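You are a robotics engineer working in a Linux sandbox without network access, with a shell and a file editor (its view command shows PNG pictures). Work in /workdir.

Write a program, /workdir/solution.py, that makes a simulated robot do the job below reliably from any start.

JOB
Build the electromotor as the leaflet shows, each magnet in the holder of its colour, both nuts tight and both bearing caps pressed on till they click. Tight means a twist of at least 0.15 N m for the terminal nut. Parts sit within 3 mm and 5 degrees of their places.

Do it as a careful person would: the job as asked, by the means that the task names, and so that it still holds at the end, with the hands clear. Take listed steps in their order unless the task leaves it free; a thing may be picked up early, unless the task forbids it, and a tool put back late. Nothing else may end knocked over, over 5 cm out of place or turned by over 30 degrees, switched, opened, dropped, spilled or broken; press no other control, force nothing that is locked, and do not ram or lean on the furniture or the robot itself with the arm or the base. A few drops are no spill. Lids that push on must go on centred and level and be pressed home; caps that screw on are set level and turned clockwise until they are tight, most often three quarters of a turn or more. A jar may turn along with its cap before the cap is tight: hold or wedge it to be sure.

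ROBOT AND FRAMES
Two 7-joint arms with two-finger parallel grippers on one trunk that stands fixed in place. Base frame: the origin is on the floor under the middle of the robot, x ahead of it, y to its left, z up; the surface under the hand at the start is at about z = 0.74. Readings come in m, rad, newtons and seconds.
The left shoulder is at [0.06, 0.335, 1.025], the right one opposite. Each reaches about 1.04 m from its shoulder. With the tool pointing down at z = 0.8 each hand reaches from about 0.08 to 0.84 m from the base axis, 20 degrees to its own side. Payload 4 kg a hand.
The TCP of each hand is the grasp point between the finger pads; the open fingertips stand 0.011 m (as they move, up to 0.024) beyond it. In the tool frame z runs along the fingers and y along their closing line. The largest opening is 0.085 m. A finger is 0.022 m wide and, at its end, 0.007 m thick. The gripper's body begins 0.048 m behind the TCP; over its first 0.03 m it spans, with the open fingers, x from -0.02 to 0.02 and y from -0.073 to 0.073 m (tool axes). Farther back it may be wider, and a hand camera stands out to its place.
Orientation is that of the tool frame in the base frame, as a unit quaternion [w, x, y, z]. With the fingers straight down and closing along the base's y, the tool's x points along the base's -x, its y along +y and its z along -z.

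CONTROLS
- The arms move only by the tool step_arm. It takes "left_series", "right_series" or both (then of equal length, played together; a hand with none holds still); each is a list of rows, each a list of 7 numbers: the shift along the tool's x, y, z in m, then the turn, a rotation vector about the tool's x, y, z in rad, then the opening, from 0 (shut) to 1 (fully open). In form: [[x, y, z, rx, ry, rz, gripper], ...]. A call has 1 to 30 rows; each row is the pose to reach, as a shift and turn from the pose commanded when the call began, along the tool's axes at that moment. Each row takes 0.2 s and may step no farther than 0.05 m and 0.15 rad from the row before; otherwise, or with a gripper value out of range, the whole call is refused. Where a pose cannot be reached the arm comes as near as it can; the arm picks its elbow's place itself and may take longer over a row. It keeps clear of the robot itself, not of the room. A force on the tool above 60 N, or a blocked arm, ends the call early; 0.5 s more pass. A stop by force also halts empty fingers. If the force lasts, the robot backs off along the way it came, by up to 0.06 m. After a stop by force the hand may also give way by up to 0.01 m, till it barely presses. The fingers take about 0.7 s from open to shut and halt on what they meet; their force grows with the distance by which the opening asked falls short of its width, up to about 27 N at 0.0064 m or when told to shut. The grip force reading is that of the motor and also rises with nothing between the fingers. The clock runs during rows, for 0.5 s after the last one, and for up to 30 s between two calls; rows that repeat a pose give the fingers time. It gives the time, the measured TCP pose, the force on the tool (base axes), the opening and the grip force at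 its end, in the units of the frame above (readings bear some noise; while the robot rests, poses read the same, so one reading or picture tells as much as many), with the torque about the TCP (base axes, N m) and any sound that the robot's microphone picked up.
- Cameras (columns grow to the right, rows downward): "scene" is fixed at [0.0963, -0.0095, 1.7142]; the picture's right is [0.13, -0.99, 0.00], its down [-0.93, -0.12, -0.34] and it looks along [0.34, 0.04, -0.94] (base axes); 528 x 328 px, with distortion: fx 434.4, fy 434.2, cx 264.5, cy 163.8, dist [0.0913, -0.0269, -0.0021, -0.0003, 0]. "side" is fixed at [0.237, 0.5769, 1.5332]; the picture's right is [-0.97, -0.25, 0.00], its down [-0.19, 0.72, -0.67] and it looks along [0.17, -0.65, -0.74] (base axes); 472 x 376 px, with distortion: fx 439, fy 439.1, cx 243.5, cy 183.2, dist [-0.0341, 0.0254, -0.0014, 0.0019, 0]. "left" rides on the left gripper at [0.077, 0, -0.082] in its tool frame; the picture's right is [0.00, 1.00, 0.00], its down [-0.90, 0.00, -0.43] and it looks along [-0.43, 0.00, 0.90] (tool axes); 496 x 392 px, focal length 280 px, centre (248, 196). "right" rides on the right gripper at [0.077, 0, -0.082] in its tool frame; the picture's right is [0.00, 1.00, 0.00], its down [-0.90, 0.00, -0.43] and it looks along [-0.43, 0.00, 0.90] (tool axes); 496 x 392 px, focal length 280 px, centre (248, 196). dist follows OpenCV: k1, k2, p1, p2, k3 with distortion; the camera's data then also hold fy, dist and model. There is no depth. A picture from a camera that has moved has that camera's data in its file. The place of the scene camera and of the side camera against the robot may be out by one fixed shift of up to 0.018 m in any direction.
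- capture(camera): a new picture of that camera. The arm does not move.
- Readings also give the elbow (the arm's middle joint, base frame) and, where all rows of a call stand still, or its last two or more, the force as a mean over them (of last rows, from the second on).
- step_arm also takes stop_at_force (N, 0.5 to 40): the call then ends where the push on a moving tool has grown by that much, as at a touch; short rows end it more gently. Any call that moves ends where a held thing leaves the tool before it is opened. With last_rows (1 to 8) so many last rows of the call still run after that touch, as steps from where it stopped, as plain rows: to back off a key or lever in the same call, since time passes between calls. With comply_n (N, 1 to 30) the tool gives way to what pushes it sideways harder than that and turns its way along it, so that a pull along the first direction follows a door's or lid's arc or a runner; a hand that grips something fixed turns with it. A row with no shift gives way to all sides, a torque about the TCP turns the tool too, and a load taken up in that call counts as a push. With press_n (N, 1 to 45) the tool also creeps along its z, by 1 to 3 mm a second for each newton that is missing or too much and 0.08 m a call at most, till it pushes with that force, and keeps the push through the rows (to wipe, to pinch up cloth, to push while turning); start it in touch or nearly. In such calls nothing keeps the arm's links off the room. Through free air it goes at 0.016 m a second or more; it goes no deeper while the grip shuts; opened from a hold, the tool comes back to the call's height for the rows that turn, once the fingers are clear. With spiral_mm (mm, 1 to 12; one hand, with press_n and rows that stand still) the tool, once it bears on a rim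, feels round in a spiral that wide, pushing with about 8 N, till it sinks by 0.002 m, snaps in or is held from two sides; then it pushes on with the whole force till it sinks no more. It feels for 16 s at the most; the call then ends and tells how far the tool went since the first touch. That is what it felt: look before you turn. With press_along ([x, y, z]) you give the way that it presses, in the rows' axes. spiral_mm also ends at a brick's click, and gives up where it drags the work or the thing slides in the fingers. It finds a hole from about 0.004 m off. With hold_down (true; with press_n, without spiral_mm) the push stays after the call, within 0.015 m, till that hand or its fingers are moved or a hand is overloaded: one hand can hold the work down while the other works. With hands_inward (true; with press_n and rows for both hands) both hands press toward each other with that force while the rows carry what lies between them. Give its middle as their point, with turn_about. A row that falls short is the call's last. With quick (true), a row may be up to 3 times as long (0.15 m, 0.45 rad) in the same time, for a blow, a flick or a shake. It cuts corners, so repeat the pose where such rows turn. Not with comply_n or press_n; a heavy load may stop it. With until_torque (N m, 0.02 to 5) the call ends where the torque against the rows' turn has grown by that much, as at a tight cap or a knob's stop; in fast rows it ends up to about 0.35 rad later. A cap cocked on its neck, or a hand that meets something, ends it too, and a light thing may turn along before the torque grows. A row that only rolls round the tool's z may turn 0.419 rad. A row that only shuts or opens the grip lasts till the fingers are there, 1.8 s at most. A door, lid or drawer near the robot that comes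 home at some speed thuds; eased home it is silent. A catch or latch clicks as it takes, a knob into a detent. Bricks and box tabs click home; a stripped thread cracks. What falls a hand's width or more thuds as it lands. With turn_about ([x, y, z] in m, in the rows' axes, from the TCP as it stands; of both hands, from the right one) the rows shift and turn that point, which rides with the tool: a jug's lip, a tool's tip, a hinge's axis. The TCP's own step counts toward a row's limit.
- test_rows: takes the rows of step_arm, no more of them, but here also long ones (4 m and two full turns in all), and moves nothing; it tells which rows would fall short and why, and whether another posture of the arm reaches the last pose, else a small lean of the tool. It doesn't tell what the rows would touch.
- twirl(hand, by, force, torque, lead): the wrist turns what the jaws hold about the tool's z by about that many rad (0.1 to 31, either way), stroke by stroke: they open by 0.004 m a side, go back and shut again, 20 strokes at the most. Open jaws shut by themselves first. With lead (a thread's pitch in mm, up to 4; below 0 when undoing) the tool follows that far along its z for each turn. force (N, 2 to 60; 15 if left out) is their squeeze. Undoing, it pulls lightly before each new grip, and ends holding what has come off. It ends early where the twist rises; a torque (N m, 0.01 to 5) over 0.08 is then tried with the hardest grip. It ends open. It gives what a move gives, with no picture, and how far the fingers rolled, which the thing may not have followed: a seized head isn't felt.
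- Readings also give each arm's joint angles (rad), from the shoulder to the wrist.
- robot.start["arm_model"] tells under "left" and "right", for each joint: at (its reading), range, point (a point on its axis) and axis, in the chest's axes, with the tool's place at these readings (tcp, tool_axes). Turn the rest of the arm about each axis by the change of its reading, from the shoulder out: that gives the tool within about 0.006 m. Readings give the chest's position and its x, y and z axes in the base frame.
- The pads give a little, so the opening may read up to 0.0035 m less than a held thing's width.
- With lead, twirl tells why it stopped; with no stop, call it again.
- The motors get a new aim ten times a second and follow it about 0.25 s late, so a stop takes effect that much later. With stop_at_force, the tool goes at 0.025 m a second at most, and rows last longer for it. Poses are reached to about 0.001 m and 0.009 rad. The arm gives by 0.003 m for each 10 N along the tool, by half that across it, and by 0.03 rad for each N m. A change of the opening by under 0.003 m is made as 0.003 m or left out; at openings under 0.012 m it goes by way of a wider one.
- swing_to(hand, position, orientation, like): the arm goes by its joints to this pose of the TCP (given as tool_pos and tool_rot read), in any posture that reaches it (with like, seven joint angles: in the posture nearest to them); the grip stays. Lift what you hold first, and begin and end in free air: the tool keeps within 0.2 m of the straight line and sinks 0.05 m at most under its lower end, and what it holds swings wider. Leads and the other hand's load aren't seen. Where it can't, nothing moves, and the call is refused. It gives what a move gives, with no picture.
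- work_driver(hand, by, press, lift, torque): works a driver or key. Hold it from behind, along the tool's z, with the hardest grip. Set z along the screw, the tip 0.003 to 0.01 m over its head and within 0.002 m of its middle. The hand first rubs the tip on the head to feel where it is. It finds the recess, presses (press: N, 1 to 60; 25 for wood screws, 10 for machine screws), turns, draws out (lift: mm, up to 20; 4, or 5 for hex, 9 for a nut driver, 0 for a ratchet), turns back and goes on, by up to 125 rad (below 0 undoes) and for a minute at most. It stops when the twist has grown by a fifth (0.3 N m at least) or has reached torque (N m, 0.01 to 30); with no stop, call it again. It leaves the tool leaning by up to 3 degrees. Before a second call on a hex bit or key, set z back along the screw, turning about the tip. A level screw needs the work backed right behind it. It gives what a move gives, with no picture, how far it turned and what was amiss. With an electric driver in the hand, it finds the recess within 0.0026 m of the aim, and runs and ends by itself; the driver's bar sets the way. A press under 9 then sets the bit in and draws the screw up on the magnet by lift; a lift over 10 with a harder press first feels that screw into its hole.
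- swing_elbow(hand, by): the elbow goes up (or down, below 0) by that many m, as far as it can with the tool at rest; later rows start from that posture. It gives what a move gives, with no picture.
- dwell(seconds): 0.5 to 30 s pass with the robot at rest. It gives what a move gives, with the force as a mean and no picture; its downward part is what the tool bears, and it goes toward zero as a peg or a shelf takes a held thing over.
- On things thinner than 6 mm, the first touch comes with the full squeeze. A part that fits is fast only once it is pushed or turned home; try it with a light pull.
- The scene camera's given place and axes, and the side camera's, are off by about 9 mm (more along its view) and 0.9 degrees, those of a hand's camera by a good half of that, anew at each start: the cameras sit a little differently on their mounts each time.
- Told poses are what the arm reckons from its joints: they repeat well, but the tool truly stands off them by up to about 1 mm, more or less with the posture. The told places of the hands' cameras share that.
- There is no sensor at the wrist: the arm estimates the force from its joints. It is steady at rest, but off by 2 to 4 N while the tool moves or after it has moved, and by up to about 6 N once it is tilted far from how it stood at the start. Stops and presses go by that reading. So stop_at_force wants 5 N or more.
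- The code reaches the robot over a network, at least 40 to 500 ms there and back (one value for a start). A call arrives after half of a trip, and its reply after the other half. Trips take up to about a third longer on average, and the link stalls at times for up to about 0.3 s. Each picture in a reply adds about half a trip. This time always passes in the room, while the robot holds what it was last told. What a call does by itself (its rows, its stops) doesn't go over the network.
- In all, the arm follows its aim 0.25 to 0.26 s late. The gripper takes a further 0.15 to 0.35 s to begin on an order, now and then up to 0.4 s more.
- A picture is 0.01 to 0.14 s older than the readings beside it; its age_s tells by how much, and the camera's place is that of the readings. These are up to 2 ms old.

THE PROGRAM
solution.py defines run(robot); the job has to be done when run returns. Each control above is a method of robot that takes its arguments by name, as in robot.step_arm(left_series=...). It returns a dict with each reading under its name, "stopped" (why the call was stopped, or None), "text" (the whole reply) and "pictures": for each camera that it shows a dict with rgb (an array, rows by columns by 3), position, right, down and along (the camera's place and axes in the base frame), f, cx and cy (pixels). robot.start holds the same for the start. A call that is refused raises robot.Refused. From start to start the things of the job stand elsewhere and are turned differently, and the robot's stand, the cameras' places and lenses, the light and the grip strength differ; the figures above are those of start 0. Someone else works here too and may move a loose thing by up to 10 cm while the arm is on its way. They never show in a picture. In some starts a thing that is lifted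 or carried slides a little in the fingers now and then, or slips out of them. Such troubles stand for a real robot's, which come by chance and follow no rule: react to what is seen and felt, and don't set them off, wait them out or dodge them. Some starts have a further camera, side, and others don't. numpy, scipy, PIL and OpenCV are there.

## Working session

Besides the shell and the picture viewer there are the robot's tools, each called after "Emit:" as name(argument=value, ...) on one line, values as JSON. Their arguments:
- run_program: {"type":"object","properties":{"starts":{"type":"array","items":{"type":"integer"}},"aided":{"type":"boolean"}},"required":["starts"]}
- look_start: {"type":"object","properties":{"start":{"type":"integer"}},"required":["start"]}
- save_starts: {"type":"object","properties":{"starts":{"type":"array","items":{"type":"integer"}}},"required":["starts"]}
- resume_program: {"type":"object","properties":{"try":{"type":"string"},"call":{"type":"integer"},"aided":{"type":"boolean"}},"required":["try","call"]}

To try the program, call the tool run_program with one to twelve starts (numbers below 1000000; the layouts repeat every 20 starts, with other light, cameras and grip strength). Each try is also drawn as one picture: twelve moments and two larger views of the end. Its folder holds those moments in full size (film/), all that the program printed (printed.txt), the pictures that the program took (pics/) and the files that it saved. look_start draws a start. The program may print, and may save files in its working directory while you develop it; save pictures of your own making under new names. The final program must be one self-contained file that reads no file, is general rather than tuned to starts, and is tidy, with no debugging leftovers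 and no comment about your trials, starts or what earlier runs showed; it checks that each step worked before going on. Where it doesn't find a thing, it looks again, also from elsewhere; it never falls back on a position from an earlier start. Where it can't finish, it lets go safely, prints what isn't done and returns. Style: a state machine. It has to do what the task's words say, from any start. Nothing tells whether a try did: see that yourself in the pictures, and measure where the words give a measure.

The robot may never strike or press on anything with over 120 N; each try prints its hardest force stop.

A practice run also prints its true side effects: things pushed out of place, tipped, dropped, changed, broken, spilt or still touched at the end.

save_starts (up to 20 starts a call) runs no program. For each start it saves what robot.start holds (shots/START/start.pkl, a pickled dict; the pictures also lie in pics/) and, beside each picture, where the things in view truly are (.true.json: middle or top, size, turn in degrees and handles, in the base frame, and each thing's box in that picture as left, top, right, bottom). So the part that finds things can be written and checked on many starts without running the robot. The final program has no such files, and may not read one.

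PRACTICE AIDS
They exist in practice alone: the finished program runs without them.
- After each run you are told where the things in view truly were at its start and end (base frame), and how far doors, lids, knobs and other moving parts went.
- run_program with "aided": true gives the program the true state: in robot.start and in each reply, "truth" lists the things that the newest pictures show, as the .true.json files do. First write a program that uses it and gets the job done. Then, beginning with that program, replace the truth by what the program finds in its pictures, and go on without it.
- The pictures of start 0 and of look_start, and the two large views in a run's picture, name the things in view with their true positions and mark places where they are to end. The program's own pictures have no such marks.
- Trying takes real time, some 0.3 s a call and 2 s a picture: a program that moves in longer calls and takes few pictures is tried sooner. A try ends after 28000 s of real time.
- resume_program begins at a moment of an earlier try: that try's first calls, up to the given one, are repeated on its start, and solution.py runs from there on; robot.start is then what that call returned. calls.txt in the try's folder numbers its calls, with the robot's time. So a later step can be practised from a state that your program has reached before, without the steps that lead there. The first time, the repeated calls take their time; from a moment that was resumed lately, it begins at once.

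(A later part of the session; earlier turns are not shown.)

View /workdir/runs/031_start56/film.png

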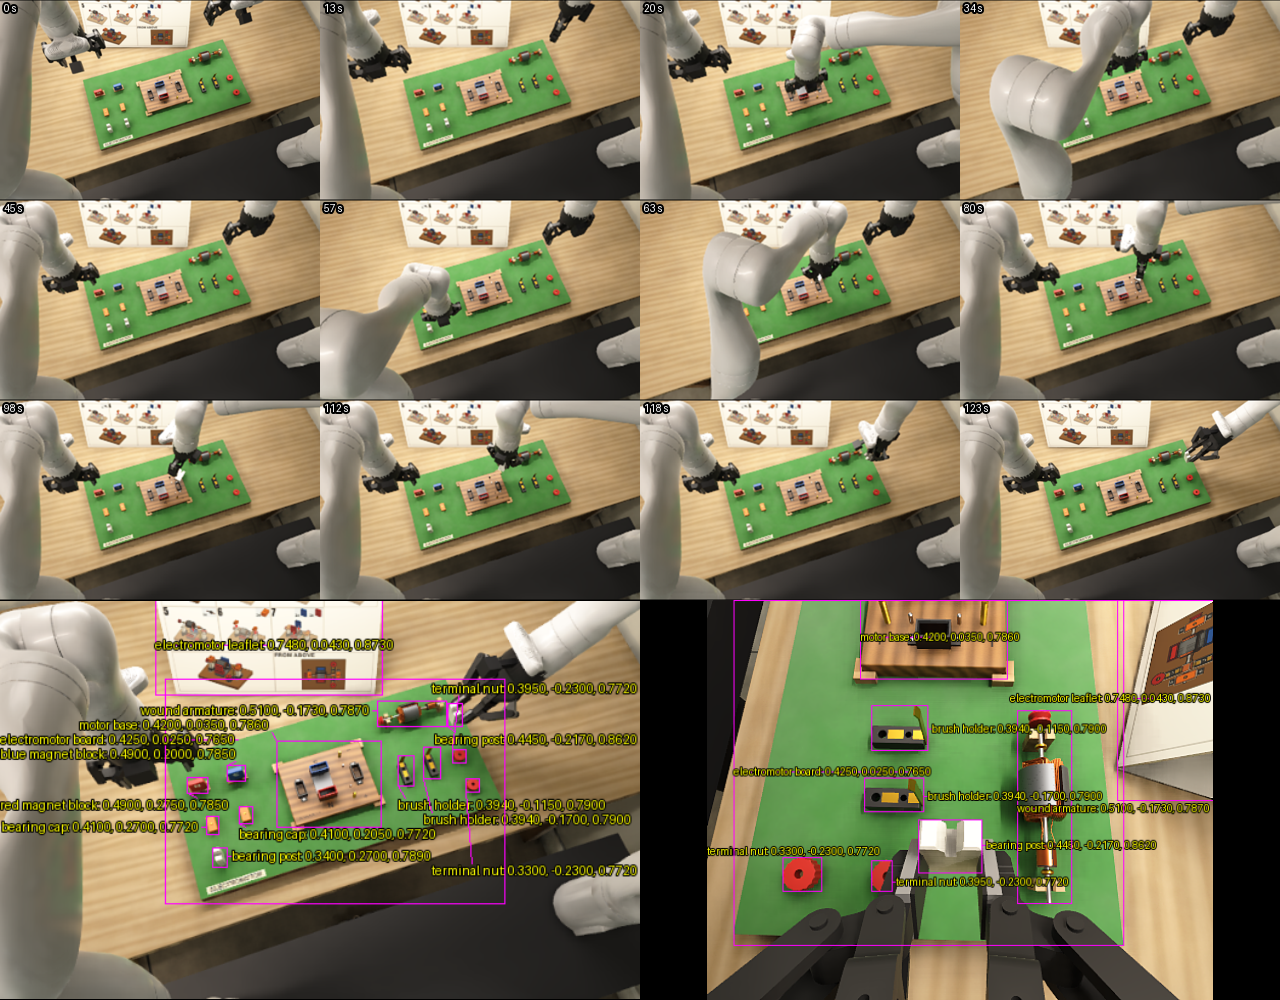

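```bash
cd /workdir && cat p1_core.py
```

```text
import functools
import itertools
import math

import cv2
import numpy as np
from scipy.ndimage import binary_fill_holes, map_coordinates
from scipy.spatial.transform import Rotation

MM = 0.001
DEG = math.pi / 180


# ---------------------------------------------------------------- poses (4 x 4 matrices)

def pose(x=0.0, y=0.0, z=0.0, rx=0.0, ry=0.0, rz=0.0):
    """Pose from a shift and a rotation vector."""
    T = np.eye(4)
    T[:3, :3] = cv2.Rodrigues(np.array([rx, ry, rz], float))[0]
    T[:3, 3] = x, y, z
    return T


def at(x=0.0, y=0.0, z=0.0, yaw=0.0):
    """Upright pose from millimetres and degrees."""
    return pose(x * MM, y * MM, z * MM, rz=yaw * DEG)


def inv(T):
    U = np.eye(4)
    U[:3, :3] = T[:3, :3].T
    U[:3, 3] = -T[:3, :3].T @ T[:3, 3]
    return U


def carry(T, points):
    return np.asarray(points) @ T[:3, :3].T + T[:3, 3]


def unpack(T):
    """Shift and rotation vector of a pose."""
    return np.r_[T[:3, 3], Rotation.from_matrix(T[:3, :3]).as_rotvec()]


def apart(a, b):
    """The distance between two points, in mm."""
    return np.linalg.norm(a - b) / MM


def first(entry):
    return entry[0]


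def yaw_of(T):
    return math.atan2(T[1, 0], T[0, 0])


def tilt_of(T):
    return math.acos(np.clip(T[2, 2], -1, 1))


def righting(direction, pivot):
    """The least turn about a point that makes a direction point up."""
    axis = np.cross(direction, [0, 0, 1])
    turn = axis * math.acos(np.clip(direction[2], -1, 1)) / max(np.linalg.norm(axis), 1e-9)
    return pose(*pivot, *turn) @ pose(*-pivot)


def straight(T):
    return righting(T[:3, 2], T[:3, 3]) @ T


def wrap(angle, period=2 * math.pi):
    return (angle + period / 2) % period - period / 2


# ---------------------------------------------------------------- shapes (given in mm)

def rect(length, width, z, x=0.0, y=0.0, cut=0.0):
    """Level rectangle, anticlockwise, its corners cut off by `cut`."""
    a, b = length / 2, width / 2
    ring = [(a, b), (-a, b), (-a, -b), (a, -b)]
    if cut:
        ring = [(a, b - cut), (a - cut, b), (cut - a, b), (-a, b - cut),
                (-a, cut - b), (cut - a, -b), (a - cut, -b), (a, cut - b)]
    return np.array([(x + u, y + v, z) for u, v in ring])


def circle(diameter, z, x=0.0, y=0.0, corners=20):
    t = np.arange(corners) * 2 * math.pi / corners
    return np.c_[x + diameter / 2 * np.cos(t), y + diameter / 2 * np.sin(t), np.full(corners, z)]


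def box(length, width, z0, z1, x=0.0, y=0.0, bevel=0.0):
    """A convex body is a stack of rings with the same number of corners."""
    if not bevel:
        return np.array([rect(length, width, z0, x, y), rect(length, width, z1, x, y)])
    small = length - 2 * bevel, width - 2 * bevel
    return np.array([rect(*small, z0, x, y, 0.05), rect(length, width, z0 + bevel, x, y, bevel),
                     rect(length, width, z1 - bevel, x, y, bevel), rect(*small, z1, x, y, 0.05)])


def rod(diameter, z0, z1, x=0.0, y=0.0, corners=20):
    return np.array([circle(diameter, z0, x, y, corners), circle(diameter, z1, x, y, corners)])


def along_y(body):
    """Lays an upright body down: its z becomes y."""
    return body[..., [1, 2, 0]]


def along_edges(edges, spacing):
    """Evenly spaced points on edges, and the number of the edge that each lies on."""
    span = edges[:, 1] - edges[:, 0]
    length = np.linalg.norm(span, axis=1)
    count = np.where(length < 0.5 * MM, 0, np.clip(np.round(length / (spacing * MM)), 1, 24)).astype(int)
    edge = np.repeat(np.arange(len(count)), count)
    share = np.concatenate([[]] + [(np.arange(n) + 0.5) / n for n in count if n])
    return edges[edge, 0] + share[:, None] * span[edge], edge


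class Shape:
    """Convex bodies and flat marks on them, with points along all their edges.

    `screens` are bodies that take up room and hide what is behind them, but whose edges are not
    looked for in pictures. `tints` names the shape's colours.
    """

    def __init__(self, bodies=(), marks=(), screens=(), tints="", spacing=1.5):
        self.hulls, self.corners, self.tints = [], [], set(tints.split())
        edges = [edge for body in bodies for edge in self._add(np.asarray(body) * MM)]
        solid = np.array(edges + [edge for body in screens for edge in self._add(np.asarray(body) * MM)])
        self.cloud = np.concatenate([along_edges(solid, 4)[0], *self.corners])
        self.middle = (self.cloud.min(0) + self.cloud.max(0)) / 2
        self.radius = np.linalg.norm(self.cloud - self.middle, axis=1).max()
        for ring in marks:
            normal = np.cross(ring[1] - ring[0], ring[2] - ring[1])
            normal = normal / np.linalg.norm(normal)
            edges += [(a * MM, b * MM, normal, 1.01 * normal) for a, b in zip(ring, np.roll(ring, -1, 0))]
        self.edges = np.array(edges, float).reshape(-1, 4, 3)
        points, edge = along_edges(self.edges, spacing)
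        real = ~(self._runs_on(points, *self.edges[edge, 2:].swapaxes(0, 1))
                 | self._runs_on(points, *self.edges[edge, :1:-1].swapaxes(0, 1)))
        self.points, self.edge = points[real], edge[real]
        span = self.edges[self.edge, 1] - self.edges[self.edge, 0]
        self.tangents = span / np.linalg.norm(span, axis=1, keepdims=True)
        self.faces = self.edges[self.edge, 2:]
        agree = (self.faces[:, 0] * self.faces[:, 1]).sum(1)
        self.crease = (agree < 0.4) | (agree > 1.005)

    def _add(self, rings):
        middle = rings.reshape(-1, 3).mean(0)
        following = np.roll(rings, -1, 1)
        sides = np.cross(following[1:] - rings[:-1], rings[1:] - following[:-1])
        ends = np.cross(rings[[0, -1]], following[[0, -1]]).sum(1)[:, None].repeat(rings.shape[1], 1)
        normals = np.concatenate([ends[:1], sides, ends[1:]])
        anchors = np.concatenate([rings[:1], rings])
        normals /= np.linalg.norm(normals, axis=2, keepdims=True)
        normals *= np.sign(((anchors - middle) * normals).sum(2, keepdims=True))
        planes = np.concatenate([normals, (normals * anchors).sum(2, keepdims=True)], 2).reshape(-1, 4)
        radius = np.linalg.norm(rings - middle, axis=2).max()
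        self.hulls.append((np.unique(planes.round(7), axis=0), middle, radius))
        self.corners.append(rings.reshape(-1, 3))
        layers, corners = rings.shape[:2]
        edges = [(rings[i, j], following[i, j], normals[i, j], normals[i + 1, j])
                 for i in range(layers) for j in range(corners)]
        return edges + [(rings[i, j], rings[i + 1, j], normals[i + 1, j], normals[i + 1, j - 1])
                        for i in range(layers - 1) for j in range(corners)]

    def _runs_on(self, points, buried, face):
        """Whether a face goes on flush beyond its edge, as the face of another body."""
        under, over = (self.contains(points + (0.3 * buried + side * face) * MM) for side in (-0.1, 0.1))
        return under & ~over

    def contains(self, points):
        return np.any([(points @ planes[:, :3].T < planes[:, 3]).all(1) for planes, _, _ in self.hulls], 0)

    def meets(self, eye, points, margin):
        """What share of the way from the eye to each point is free of the bodies, grown by `margin`."""
        rays = points - eye
        unit = rays / np.linalg.norm(rays, axis=1, keepdims=True)
        free = np.ones(len(points))
        for planes, middle, radius in self.hulls:
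            near = np.flatnonzero(np.linalg.norm(np.cross(unit, middle - eye), axis=1) < radius + 2 * abs(margin))
            rate = rays[near] @ planes[:, :3].T
            rate[np.abs(rate) < 1e-12] = 1e-12
            t = (planes[:, 3] + margin - planes[:, :3] @ eye) / rate
            enter, leave = np.where(rate < 0, t, 0).max(1, initial=0), np.where(rate > 0, t, 1).min(1, initial=1)
            free[near] = np.minimum(free[near], np.where(enter < leave, enter, 1))
        return free

    def hides(self, eye, points, margin):
        return self.meets(eye, points, margin) < 1

    def outline(self, eye):
        """Indices of the points that lie on an edge that shows from the eye."""
        front = ((eye - self.points)[:, None] * self.faces).sum(2) > 0
        index = np.flatnonzero((front[:, 0] != front[:, 1]) | (front.all(1) & self.crease))
        return index[~self.hides(eye, self.points[index], -0.02 * MM)]

    def distance(self, points, limit):
        """About how far the nearest point lies outside the bodies, up to `limit`."""
        for planes, middle, radius in self.hulls:
            near = points[np.linalg.norm(points - middle, axis=1) < radius + limit]
            limit = min(limit, (near @ planes[:, :3].T - planes[:, 3]).max(1).min(initial=limit))
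        return limit


def heights(things):
    """The heights of all corners of shapes at their places."""
    return np.concatenate([carry(place, corners)[:, 2] for shape, place in things for corners in shape.corners])


def clearance(shape, place, others, limit=8.0):
    """The gap in mm, up to `limit`, between a shape at a place and other shapes at theirs."""
    gap = limit * MM
    for other, other_place in others:
        between = inv(other_place) @ place
        if np.linalg.norm(carry(between, shape.middle) - other.middle) < shape.radius + other.radius + gap:
            gap = other.distance(carry(between, shape.cloud), gap)
            gap = shape.distance(carry(inv(between), other.cloud), gap)
    return gap / MM


# ---------------------------------------------------------------- fitting shapes to pictures

class Picture:
    """A pinhole picture that can be searched for edges."""

    def __init__(self, data):
        self.rgb = np.ascontiguousarray(data["rgb"])
        self.f, self.centre = data["f"], np.array([data["cx"], data["cy"]]) - 0.5
        self.smooth = cv2.GaussianBlur(self.rgb.astype(np.float32), (0, 0), 0.6)
        self.size = np.array(self.rgb.shape[1::-1])
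        self.told = np.eye(4)
        axes = np.c_[data["right"], data["down"], data["along"]]
        self.told[:3, :3] = Rotation.from_matrix(axes).as_matrix()
        self.told[:3, 3] = data["position"]

    def project(self, points):
        """Pixels of points that are given in the camera's frame."""
        return self.centre + self.f * points[..., :2] / np.maximum(points[..., 2:], 1e-3)

    def inside(self, pixels, border=3):
        return ((pixels >= border) & (pixels < self.size - border)).all(-1)

    def colours(self, pixels):
        where = np.moveaxis(pixels[..., ::-1], -1, 0)
        return np.stack([map_coordinates(self.smooth[..., c], where, order=1, mode="nearest")
                         for c in range(3)], -1)

    def slopes(self):
        """The change of each colour at each pixel, to the right and downward."""
        return np.stack(np.gradient(self.smooth, axis=(1, 0)), -1)

    def contrast(self, pixels, normals, reach):
        """Offsets along the normals, and the colour change per pixel at each of them."""
        offsets = np.arange(-math.ceil(2 * reach) - 2, math.ceil(2 * reach) + 3) / 2
        line = pixels[:, None] + offsets[None, :, None] * normals[:, None]
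        beside = (normals[:, ::-1] * [1, -1])[:, None]
        profile = sum(self.colours(line + side * beside) for side in (-1, 0, 1)) / 3
        return offsets[1:-1], np.linalg.norm(profile[:, 2:] - profile[:, :-2], axis=2)

    def edges_near(self, pixels, normals, reach):
        """Offset along each normal to the likeliest edge, and that edge's strength (0 for none)."""
        offsets, change = self.contrast(pixels, normals, reach)
        before, here, after = change[:, :-2], change[:, 1:-1], change[:, 2:]
        peaks = np.where((here >= before) & (here > after) & (here > 5), here, 0)
        best = np.argmax(np.sqrt(peaks) * np.exp(-(offsets[1:-1] / reach) ** 2), 1)
        pick = np.arange(len(best)), best
        bend = np.minimum(before[pick] - 2 * here[pick] + after[pick], -1e-6)
        fine = np.clip(0.25 * (before[pick] - after[pick]) / bend, -0.25, 0.25)
        return offsets[1:-1][best] + fine, peaks[pick]


class Sight:
    """The edges of one shape as they should show in one picture.

    `seen` is the shape's pose in the camera's frame; `others` lists shapes that may be in the
    way, with their poses in that frame.
    """

    def __init__(self, picture, shape, seen, others=()):
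        self.picture = picture
        index = shape.outline(inv(seen)[:3, 3])
        self.whole = len(index)
        points = carry(seen, shape.points[index])
        keep = picture.inside(picture.project(points)) & (points[:, 2] > 0.02)
        for other, other_seen in others:
            back = inv(other_seen)
            keep &= ~other.hides(back[:3, 3], carry(back, points), 0.5 * MM)
        self.index, points = index[keep], points[keep]
        self.points = shape.points[self.index]
        self.pixels = picture.project(points)
        ahead = picture.project(points + 0.1 * MM * shape.tangents[self.index] @ seen[:3, :3].T) - self.pixels
        self.normals = ahead[:, ::-1] * [1, -1] / np.maximum(np.linalg.norm(ahead, axis=1, keepdims=True), 1e-9)
        self.offsets = self.weights = np.zeros(len(points))

    def match(self, reach):
        """Pairs each point with an edge of the picture."""
        self.offsets, strength = self.picture.edges_near(self.pixels, self.normals, reach)
        self.weights = np.minimum(strength / 25, 1)
        return self

    def slide(self, reach):
        """Pairs the points with the picture by the one shift that puts most of them on edges."""
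        steps = np.arange(-reach, reach + 0.5)
        shifts = np.stack(np.meshgrid(steps, steps), -1).reshape(-1, 2)
        offsets, change = self.picture.contrast(self.pixels, self.normals, 1.5 * reach)
        column = np.rint(2 * (shifts @ self.normals.T - offsets[0])).astype(int)
        worth = np.sqrt(np.minimum(change, 60))[np.arange(len(self.pixels)), column].sum(1)
        self.offsets = self.normals @ shifts[np.argmax(worth)]
        self.weights = np.ones(len(self.pixels))
        return self

    def misfit(self, seen):
        moved = self.picture.project(carry(seen, self.points)) - self.pixels
        return (moved * self.normals).sum(1) - self.offsets

    def support(self):
        """Share of the points that lie on an edge of the picture."""
        if len(self.pixels) < 12:
            return 0.0
        self.match(2)
        return float(np.mean((self.weights > 0.25) & (np.abs(self.offsets) < 1)))


def fit(scene, spread, reaches=(4, 3, 2, 1.5), slide=0):
    """Finds the numbers that lay a scene's edges on those of its pictures.

    `scene(numbers)` lists the arguments of a Sight for each shape and picture. The numbers start
    at zero, and `spread` tells how far each is expected to stray from there.
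    """
    spread = np.asarray(spread, float)
    free = np.flatnonzero(spread)
    numbers = np.zeros(len(spread))
    for reach in ([0] if slide else []) + list(reaches):
        sights = [Sight(*term) for term in scene(numbers)]
        sights = [s.match(reach) if reach else s.slide(slide) for s in sights]
        weights = np.concatenate([s.weights for s in sights])

        def misfit(values):
            return np.concatenate([s.misfit(term[2]) for s, term in zip(sights, scene(values))])

        error = misfit(numbers)
        slope = np.stack([(misfit(numbers + 1e-5 * np.eye(len(spread))[k]) - error) / 1e-5 * spread[k]
                          for k in free], 1)
        step = np.zeros(len(free))
        for _ in range(5):
            trust = weights / (1 + ((error + slope @ step) / (reach / 3 or 5)) ** 2)
            step = -np.linalg.solve(slope.T @ (slope * trust[:, None]) + np.eye(len(free)),
                                    slope.T @ (error * trust) + numbers[free] / spread[free])
        numbers[free] += step * spread[free]
    return numbers
```

```bash
cd /workdir && cat p2_kit.py p3_hand.py
```

```text
# ---------------------------------------------------------------- the kit (mm; z from a thing's foot)

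PLATE_SIZE, PLATE_TOP = (129.0, 168.9), 16.0
BOARD_SIZE, BOARD_MIDDLE, BOARD_THICKNESS = (290.0, 600.0), (5.0, -10.0), 25.0
LEAFLET_X = 160.0
SOCKETS_Y = (55.0, -58.0)
STUD_X, PIN_X, BRUSH_Y = 44.0, 22.0, -38.0
HOLDER_X, HOLDER_Y = 26.0, 10.0


def base_shape():
    bodies, marks = [box(*PLATE_SIZE, 1, PLATE_TOP)], []
    screens = [box(67, 35, PLATE_TOP, 18.3, 0, HOLDER_Y)]
    for side in (1, -1):
        for y in SOCKETS_Y:
            bodies.append(box(8.8, 12.1, PLATE_TOP, 17.4, side * 19.6, y))
            marks.append(circle(5.1, 18.7, side * 20, y, 12))
        bodies += [box(15.8, 35.6, 30.1, 42.2, side * HOLDER_X, HOLDER_Y),
                   rod(6, PLATE_TOP, 38, side * STUD_X, BRUSH_Y, 12),
                   rod(3.4, PLATE_TOP, 24, side * PIN_X, BRUSH_Y, 12)]
        screens.append(box(15, 35, PLATE_TOP, 30.1, side * HOLDER_X, HOLDER_Y))
    return Shape(bodies + [box(30.4, 18.4, PLATE_TOP, 30, 0, y) for y in SOCKETS_Y], marks, screens, spacing=2.0)


def fittings():
    """What is fixed on the base and the board, sorted by colour."""
    def holder(side):
        return box(15.8, 35.6, 30, 42.2, side * HOLDER_X, HOLDER_Y)

    sockets = [body for y in SOCKETS_Y for body in (box(30.4, 18.4, PLATE_TOP, 30, 0, y), box(48, 12, PLATE_TOP, 19, 0, y))]
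    pins, studs = ([rod(width, PLATE_TOP, top, side * x, BRUSH_Y, 8) for side in (1, -1)]
                   for width, top, x in ((3.4, 24, PIN_X), (6, 38, STUD_X)))
    return [Shape(screens=sockets + pins, tints="black white"),
            Shape(screens=studs, tints="gold"),
            Shape(screens=[box(67, 35, PLATE_TOP, 30, 0, HOLDER_Y)], tints="black white iron"),
            Shape(screens=[holder(-1)], tints="red black"),
            Shape(screens=[holder(1)], tints="blue black white iron"),
            Shape(screens=[box(18, 115, -5, 0, -128.2, 220.5)], tints="black white wood gold")]


def post_shape():
    def prong(side):
        levels = [(35.9, 2.2, 0), (43.7, 2.2, 0), (47.2, 4.2, 0), (48, 4.7, 0.8)]
        return np.array([rect(12 - cut - inner, 12 - 2 * cut, z, side * (12 - cut + inner) / 2)
                         for z, inner, cut in levels])
    trunk = np.array([rect(21.4, 9.4, 0), rect(24, 12, 1.6), rect(24, 12, 36)])
    return Shape([trunk, prong(1), prong(-1)], tints="white ivory")


def brush_shape():
    holes = (7.5, -13.6), (5.5, 8.5)
    marks = [rect(13.6, 8.4, 12.3, -2.05), rect(9.3, 8.4, 12.3, 17.05),
             *(circle(width, 12, x, 0, 14) for width, x in holes), *(circle(width, 0, x, 0, 14)[::-1] for width, x in holes)]
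    return Shape([box(44.1, 15.8, 0, 12, -0.45), box(1, 8, 12, 45, 22.3)], marks, [box(4, 8, 45, 50, 21)], "black gold")


def armature_shape():
    bodies = [rod(37.8, -5, 25, corners=24), rod(3.6, -71.6, 65.2, corners=12), rod(13.8, -46.6, -30.5),
              rod(17.8, 65.2, 71.8), rod(8.3, -50.4, -48.2, corners=12), rod(8.3, 45.3, 47.5, corners=12)]
    return Shape([along_y(body) for body in bodies], (), [along_y(rod(30, -12, 32))], "white black gold red wood")


def nut_shape():
    marks = circle(6.5, 14.1, corners=14), circle(6.5, 0, corners=14)[::-1]
    return Shape([rod(23.35, 4.4, 14.1, corners=32), rod(14, 0, 4.5)], marks, tints="red")


def cap_shape():
    return Shape([box(29.2, 17, 0, 12, bevel=0.6), rod(4.4, 12, 14, corners=12)], [rect(24.6, 12.6, 0)[::-1]], tints="gold")


def magnet_shape(colour):
    return Shape([box(10, 30, 0, 40, bevel=0.8)], [rect(8.2, 28.2, 40), rect(8.2, 28.2, 0)[::-1]], tints=colour)


def resting(shape, turned):
    """The pose of a turned shape on a level top, its middle over the origin."""
    return pose(*-carry(turned, shape.middle)[:2], -heights([(shape, turned)]).min()) @ turned


class Kind:
    """A sort of part.

    `rests` lists how it is likely to lie, upright first, and `sides` how it can be put down. `twin`
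    is the least turn in degrees that leaves the upright part as it was. `holds` lists grips from
    above: the fingertips' place on the part and the width between them. `lead` is the height over
    its seat at which it first meets something, and `push` the force in newtons that seats it.
    `stand` is what it is laid out on.
    """

    def __init__(self, name, shape, rests, twin, holds, lead, push, stand=None):
        self.name, self.shape = name, shape
        self.rests = [resting(shape, pose(rx=rx * DEG, ry=ry * DEG)) for rx, ry in [(0, 0), *rests]]
        turned = [at(), pose(rx=math.pi), *(pose(rx=math.pi / 2) @ at(yaw=yaw) for yaw in range(0, 360, min(twin, 90)))]
        self.sides = [resting(shape, T) for T in turned]
        self.twin, self.holds, self.lead, self.push, self.stand = twin, holds, lead, push, stand

    def off(self, seat, place):
        """How far a part is from a seat: sideways and upward in mm, and its turn in degrees."""
        off = inv(seat) @ place
        yaw = 0 if self is NUT else abs(wrap(yaw_of(off), self.twin * DEG))
        return math.hypot(*off[:2, 3]) / MM, off[2, 3] / MM, max(tilt_of(off), yaw) / DEG


BASE, FITTINGS = base_shape(), fittings()
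PLATE = Shape(screens=[box(*PLATE_SIZE, 0, PLATE_TOP), *(box(22, 22, 0, 10, x, y) for x in (-61, 61) for y in (-81, 81))])
BOARD = Shape(screens=[box(*BOARD_SIZE, -BOARD_THICKNESS, 0, *BOARD_MIDDLE)])
PLATE_FACE = Shape(screens=[box(*PLATE_SIZE, PLATE_TOP - 0.1, PLATE_TOP)])
BOARD_FACE = Shape(screens=[box(*BOARD_SIZE, -0.1, 0, *BOARD_MIDDLE)])
TABLE = Shape(screens=[box(800, 1400, -60, -BOARD_THICKNESS)])
LEAFLET = Shape(screens=[np.array([rect(200, 1000, -BOARD_THICKNESS, LEAFLET_X + 100), rect(10, 1000, 245, LEAFLET_X + 100)])])

POST = Kind("bearing post", post_shape(), [(90, 0), (0, 90)], 180,
            [(at(0, 0, 22), 12), (at(0, 0, 22, 90), 24)], 14, 12)
BRUSH = Kind("brush holder", brush_shape(), [(90, 0), (-90, 0), (0, 90), (0, 221)], 360,
             [(at(-6, 0, 3), 16)], 22, 10)
NUT = Kind("terminal nut", nut_shape(), [(90, 0), (180, 0)], 30, [(at(0, 0, 7), 23.4)], 10, 5,
           Shape(screens=[rod(4, 0, 10)]))
ARMATURE = Kind("armature", armature_shape(), [], 360, [(at(0, 10, -6, 90), 38)], 18, 12,
                Shape(screens=[box(20, 8, -22, 4, 0, y) for y in (-58, 55)], tints="wood gold white"))
CAP = Kind("bearing cap", cap_shape(), [(90, 0), (0, 90), (180, 0)], 180, [(at(0, 0, 3, 90), 29), (at(0, 0, 6), 17)], 5, 10)
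RED_MAGNET, BLUE_MAGNET = (
    Kind(colour + " magnet", magnet_shape(colour), [(90, 0), (0, 90)], 180,
         [(at(x, 0, 23), 30) for x in (-6, 6)], 12, 10, Shape(screens=[box(17, 37, 0, 6)], tints="wood gold white"))
    for colour in ("red", "blue"))
ARMATURE.rests = [at(z=22)]
LETTER = np.array([(5, y, z) for y in range(-4, 5) for z in range(22, 32)]) * MM
KINDS = POST, BRUSH, NUT, ARMATURE, CAP, RED_MAGNET, BLUE_MAGNET

# The leaflet's steps in their order: a part and its seat on the base.
STEPS = [*((POST, at(0, y, PLATE_TOP)) for y in SOCKETS_Y[::-1]),
         (BRUSH, at(-30.45, BRUSH_Y, PLATE_TOP)), (BRUSH, at(30.45, BRUSH_Y, PLATE_TOP, 180)),
         *((NUT, at(x, BRUSH_Y, 28)) for x in (-STUD_X, STUD_X)),
         (ARMATURE, at(0, 0, 54)),
         *((CAP, at(0, y, 60)) for y in SOCKETS_Y[::-1]),
         (RED_MAGNET, at(-HOLDER_X, HOLDER_Y, 30)), (BLUE_MAGNET, at(HOLDER_X, HOLDER_Y, 30))]


# ---------------------------------------------------------------- the hands
# A hand's frame lies at its TCP, with z up along the wrist, y along the closing line and x away
# from the camera.

FLIP = np.diag([-1.0, 1, -1, 1])
CAMERA = pose(-0.077, 0, 0.082, ry=-25.5 * DEG) @ np.array([[0, 1, 0, 0], [1, 0, 0, 0], [0, 0, -1, 0], [0, 0, 0, 1.0]])
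FULL_OPENING = 85.0
WRIST_RANGE = 175 * DEG
SHOULDER = np.array([0.06, 0.335])


def tip_depth(opening):
    """How far the fingertips stand below the TCP (mm); they swing forward as they shut."""
    return 11.2 - 43.4 + math.sqrt(57.15 ** 2 - (37.16 - (FULL_OPENING - opening) / 2) ** 2)


@functools.lru_cache(maxsize=64)
def finger_shapes(opening):
    """The two fingers; their links count as screens."""
    tip, inner = -tip_depth(opening), opening / 2
    profile = [(11, 37.8), (11, 4.5), (9.7, 1.3), (6.5, 0), (-6.5, 0), (-9.7, 1.3), (-11, 4.5), (-11, 37.8)]

    def finger(side):
        pad = np.array([[(x, side * y, tip + z) for x, z in profile] for y in (inner, inner + 6.65)])
        back = np.array([rect(15, thick, tip + z, 0, side * (inner + 6.7 + thick / 2))
                         for z, thick in ((3, 2), (10, 6.3), (38, 6.3))])
        links = np.array([rect(28, 29, tip + 37, 0, side * (inner + 15.5)), rect(40, 62 + 0.3 * inner - 6, 80, 0,
                                                                                 side * (34 + 0.15 * inner))])
        return Shape([pad], screens=[back, links])

    return finger(1), finger(-1)


WRIST = Shape(screens=[box(40, 80, 44, 96), rod(84, 96, 350, corners=10), box(26, 40, 79, 126, 44),
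                       box(44, 36, 79, 126, -81), box(50, 90, 122, 185, -58)])


def hand_at(T, opening):
    """The two fingers and the wrist, each with its place."""
    return [(shape, T) for shape in (*finger_shapes(round(float(opening), 1)), WRIST)]


def room_for(T, opening, others, limit):
    """The gap in mm, up to `limit`, between the hand and other things; the wrist is given a wider berth."""
    return min(clearance(*piece, others, limit + berth) - berth for piece, berth in zip(hand_at(T, opening), (0, 0, 4)))


class Trouble(Exception):
    """A step did not work out."""


class Hand:
    """One arm with its gripper and camera."""

    def __init__(self, robot, side, sounds):
        self.robot, self.side, self.sounds = robot, side, sounds
        self.sign = 1 if side == "left" else -1
        self.mount = CAMERA
        self.offsets = []
        self.read(robot.start)
        self.asked = min(self.opening, FULL_OPENING)

    def read(self, reply):
        w, x, y, z = reply[self.side + "_tool_rot"]
        tool = np.eye(4)
        tool[:3, :3] = Rotation.from_quat([x, y, z, w]).as_matrix()
        tool[:3, 3] = reply[self.side + "_tool_pos"]
        self.pose = self.reading = tool @ FLIP
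        self.force = np.array(reply[self.side + "_force"])
        self.opening = reply[self.side + "_opening"] / MM
        self.wrist = reply[self.side + "_joint angles"][6]
        self.reply = reply
        return self.listen(reply)

    def listen(self, reply):
        self.sounds += [line for line in reply["text"].splitlines() if line.startswith("heard")]
        return reply

    def look(self):
        """A new picture, with the camera's and the hand's poses at that moment.

        The camera's told pose is steadier than the hand's reading, but stands off it: by one
        shift that is fixed in the room and by another that rides on the hand.
        """
        picture = Picture(self.listen(self.robot.capture(camera=self.side))["pictures"][self.side])
        steady = picture.told @ inv(CAMERA)
        self.offsets.append(np.c_[np.eye(3), steady[:3, :3], self.reading[:3, 3] - steady[:3, 3]])
        rows = np.concatenate([np.eye(6, 7) / 20, *self.offsets])
        shifts = np.linalg.lstsq(rows[:, :6], rows[:, 6], rcond=None)[0]
        self.pose = picture.hand = pose(*shifts[:3]) @ steady @ pose(*shifts[3:])
        picture.camera = picture.hand @ self.mount
        picture.fingers = hand_at(picture.hand, self.opening)[:2]
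        return picture

    def bearing(self, T):
        return math.atan2(T[1, 3] - self.sign * SHOULDER[1], T[0, 3] - SHOULDER[0])

    def twist(self, T):
        """About where the last joint stands in a pose."""
        return self.sign * wrap(math.pi + self.bearing(T) - yaw_of(straight(T)))

    def strain(self, T):
        """How far toward the end of its range that is, from 0 to 1."""
        return abs(self.twist(T)) / WRIST_RANGE

    def rows(self, poses, openings):
        rows = [[*map(float, unpack(FLIP @ T @ FLIP)), opening / FULL_OPENING] for T, opening in zip(poses, openings)]
        return {self.side + "_series": rows}

    def play(self, poses, openings=None, **options):
        """One call of step_arm through poses that are given relative to the hand."""
        openings = openings or [self.asked] * len(poses)
        self.asked = openings[-1]
        return self.read(self.robot.step_arm(**self.rows(poses, openings), **options))

    def move(self, *goals, pace=30.0, **options):
        """One call, straight from goal to goal at `pace` mm a row."""
        rows, start = [], np.eye(4)
        for goal in goals:
            step = unpack(inv(self.pose @ start) @ goal)
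            count = max(np.linalg.norm(step[:3]) / (pace * MM), np.linalg.norm(step[3:]) / 0.14)
            count = min(max(math.ceil(count), 1), 29 // len(goals))
            rows += [start @ pose(*step * k / count) for k in range(1, count + 1)]
            start = rows[-1]
        return self.play(rows + rows[-1:], **options)

    def shift(self, x=0.0, y=0.0, z=0.0, **options):
        return self.move(at(x, y, z) @ self.pose, **options)

    def turn_to(self, goal):
        """The turn about the vertical that leads to the goal, the way round that the wrist allows."""
        turn = wrap(yaw_of(straight(goal)) - yaw_of(straight(self.pose)))
        twist = self.wrist + wrap(self.twist(self.pose) - self.wrist)
        twist += self.sign * (self.bearing(goal) - self.bearing(self.pose) - turn)
        return turn - math.copysign(2 * math.pi, turn) if abs(twist) > math.pi and abs(turn) > 45 * DEG else turn

    def reaches(self, goal):
        """Whether the upright hand can turn and go over the goal, lean as it does, and come down to it."""
        over = pose(z=self.pose[2, 3] - goal[2, 3]) @ goal
        midway = pose(rz=self.turn_to(straight(over)) / 2) @ self.pose
        midway[:3, 3] = (self.pose[:3, 3] + over[:3, 3]) / 2
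        way = [inv(self.pose) @ T for T in (midway, straight(over), over, goal)]
        return "fall short" not in self.robot.test_rows(**self.rows(way, [self.asked] * 4))["text"]

    def travel(self, goal, pace=30.0):
        """Through free air to the goal."""
        for _ in range(6):
            turn = self.turn_to(goal)
            way = goal[:3, 3] - self.pose[:3, 3]
            share = min(1.0, 140 * DEG / max(abs(turn), 1e-6), 25 * pace * MM / max(np.linalg.norm(way), 1e-6))
            stage = goal
            if share < 1:
                stage = pose(rz=share * turn) @ self.pose
                stage[:3, 3] = self.pose[:3, 3] + share * way
            reply = self.move(stage, pace=pace)
            if reply["stopped"]:
                raise Trouble("the " + self.side + " arm was stopped: " + str(reply["stopped"]))
            if self.near(goal, 4, 2):
                return
            if "out of reach" in reply["text"] and not self.near(stage, 4, 2):
                break
        raise Trouble("the " + self.side + " arm can't reach its goal")

    def feel_to(self, *goals):
        """Slowly to goals among things; a touch on the way is trouble."""
        if self.move(*goals, stop_at_force=9)["stopped"] or not self.near(goals[-1], 4, 2.5):
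            raise Trouble("the " + self.side + " hand met something on its way")

    def near(self, goal, millimetres, degrees):
        off = unpack(inv(self.pose) @ goal)
        return np.linalg.norm(off[:3]) < millimetres * MM and np.linalg.norm(off[3:]) < degrees * DEG

    def grip(self, opening):
        self.asked = opening
        return self.play([np.eye(4)] * 2)

    def holds_something(self):
        return self.opening > self.asked + 2.5

    def press(self, force, rows=8, **options):
        return self.play([np.eye(4)] * rows, press_n=force, **options)


def mount_from_fingers(picture):
    """The camera's pose on the hand, from where the fingers show."""
    def attempt(guess):
        def scene(v):
            return [(picture, finger, inv(guess @ pose(*v))) for finger, _ in picture.fingers]

        v = fit(scene, [0.01] * 3 + [0.005] * 3, (6, 4, 3, 2, 1.5), slide=14)
        return guess @ pose(*v), min(Sight(*term).support() for term in scene(v))

    guesses = [CAMERA @ at(x, y, z) for x in (-5, 5) for y in (-9, 0, 9) for z in (-9, 0, 9)]
    return max(map(attempt, guesses), key=lambda found: found[1])[0]
```

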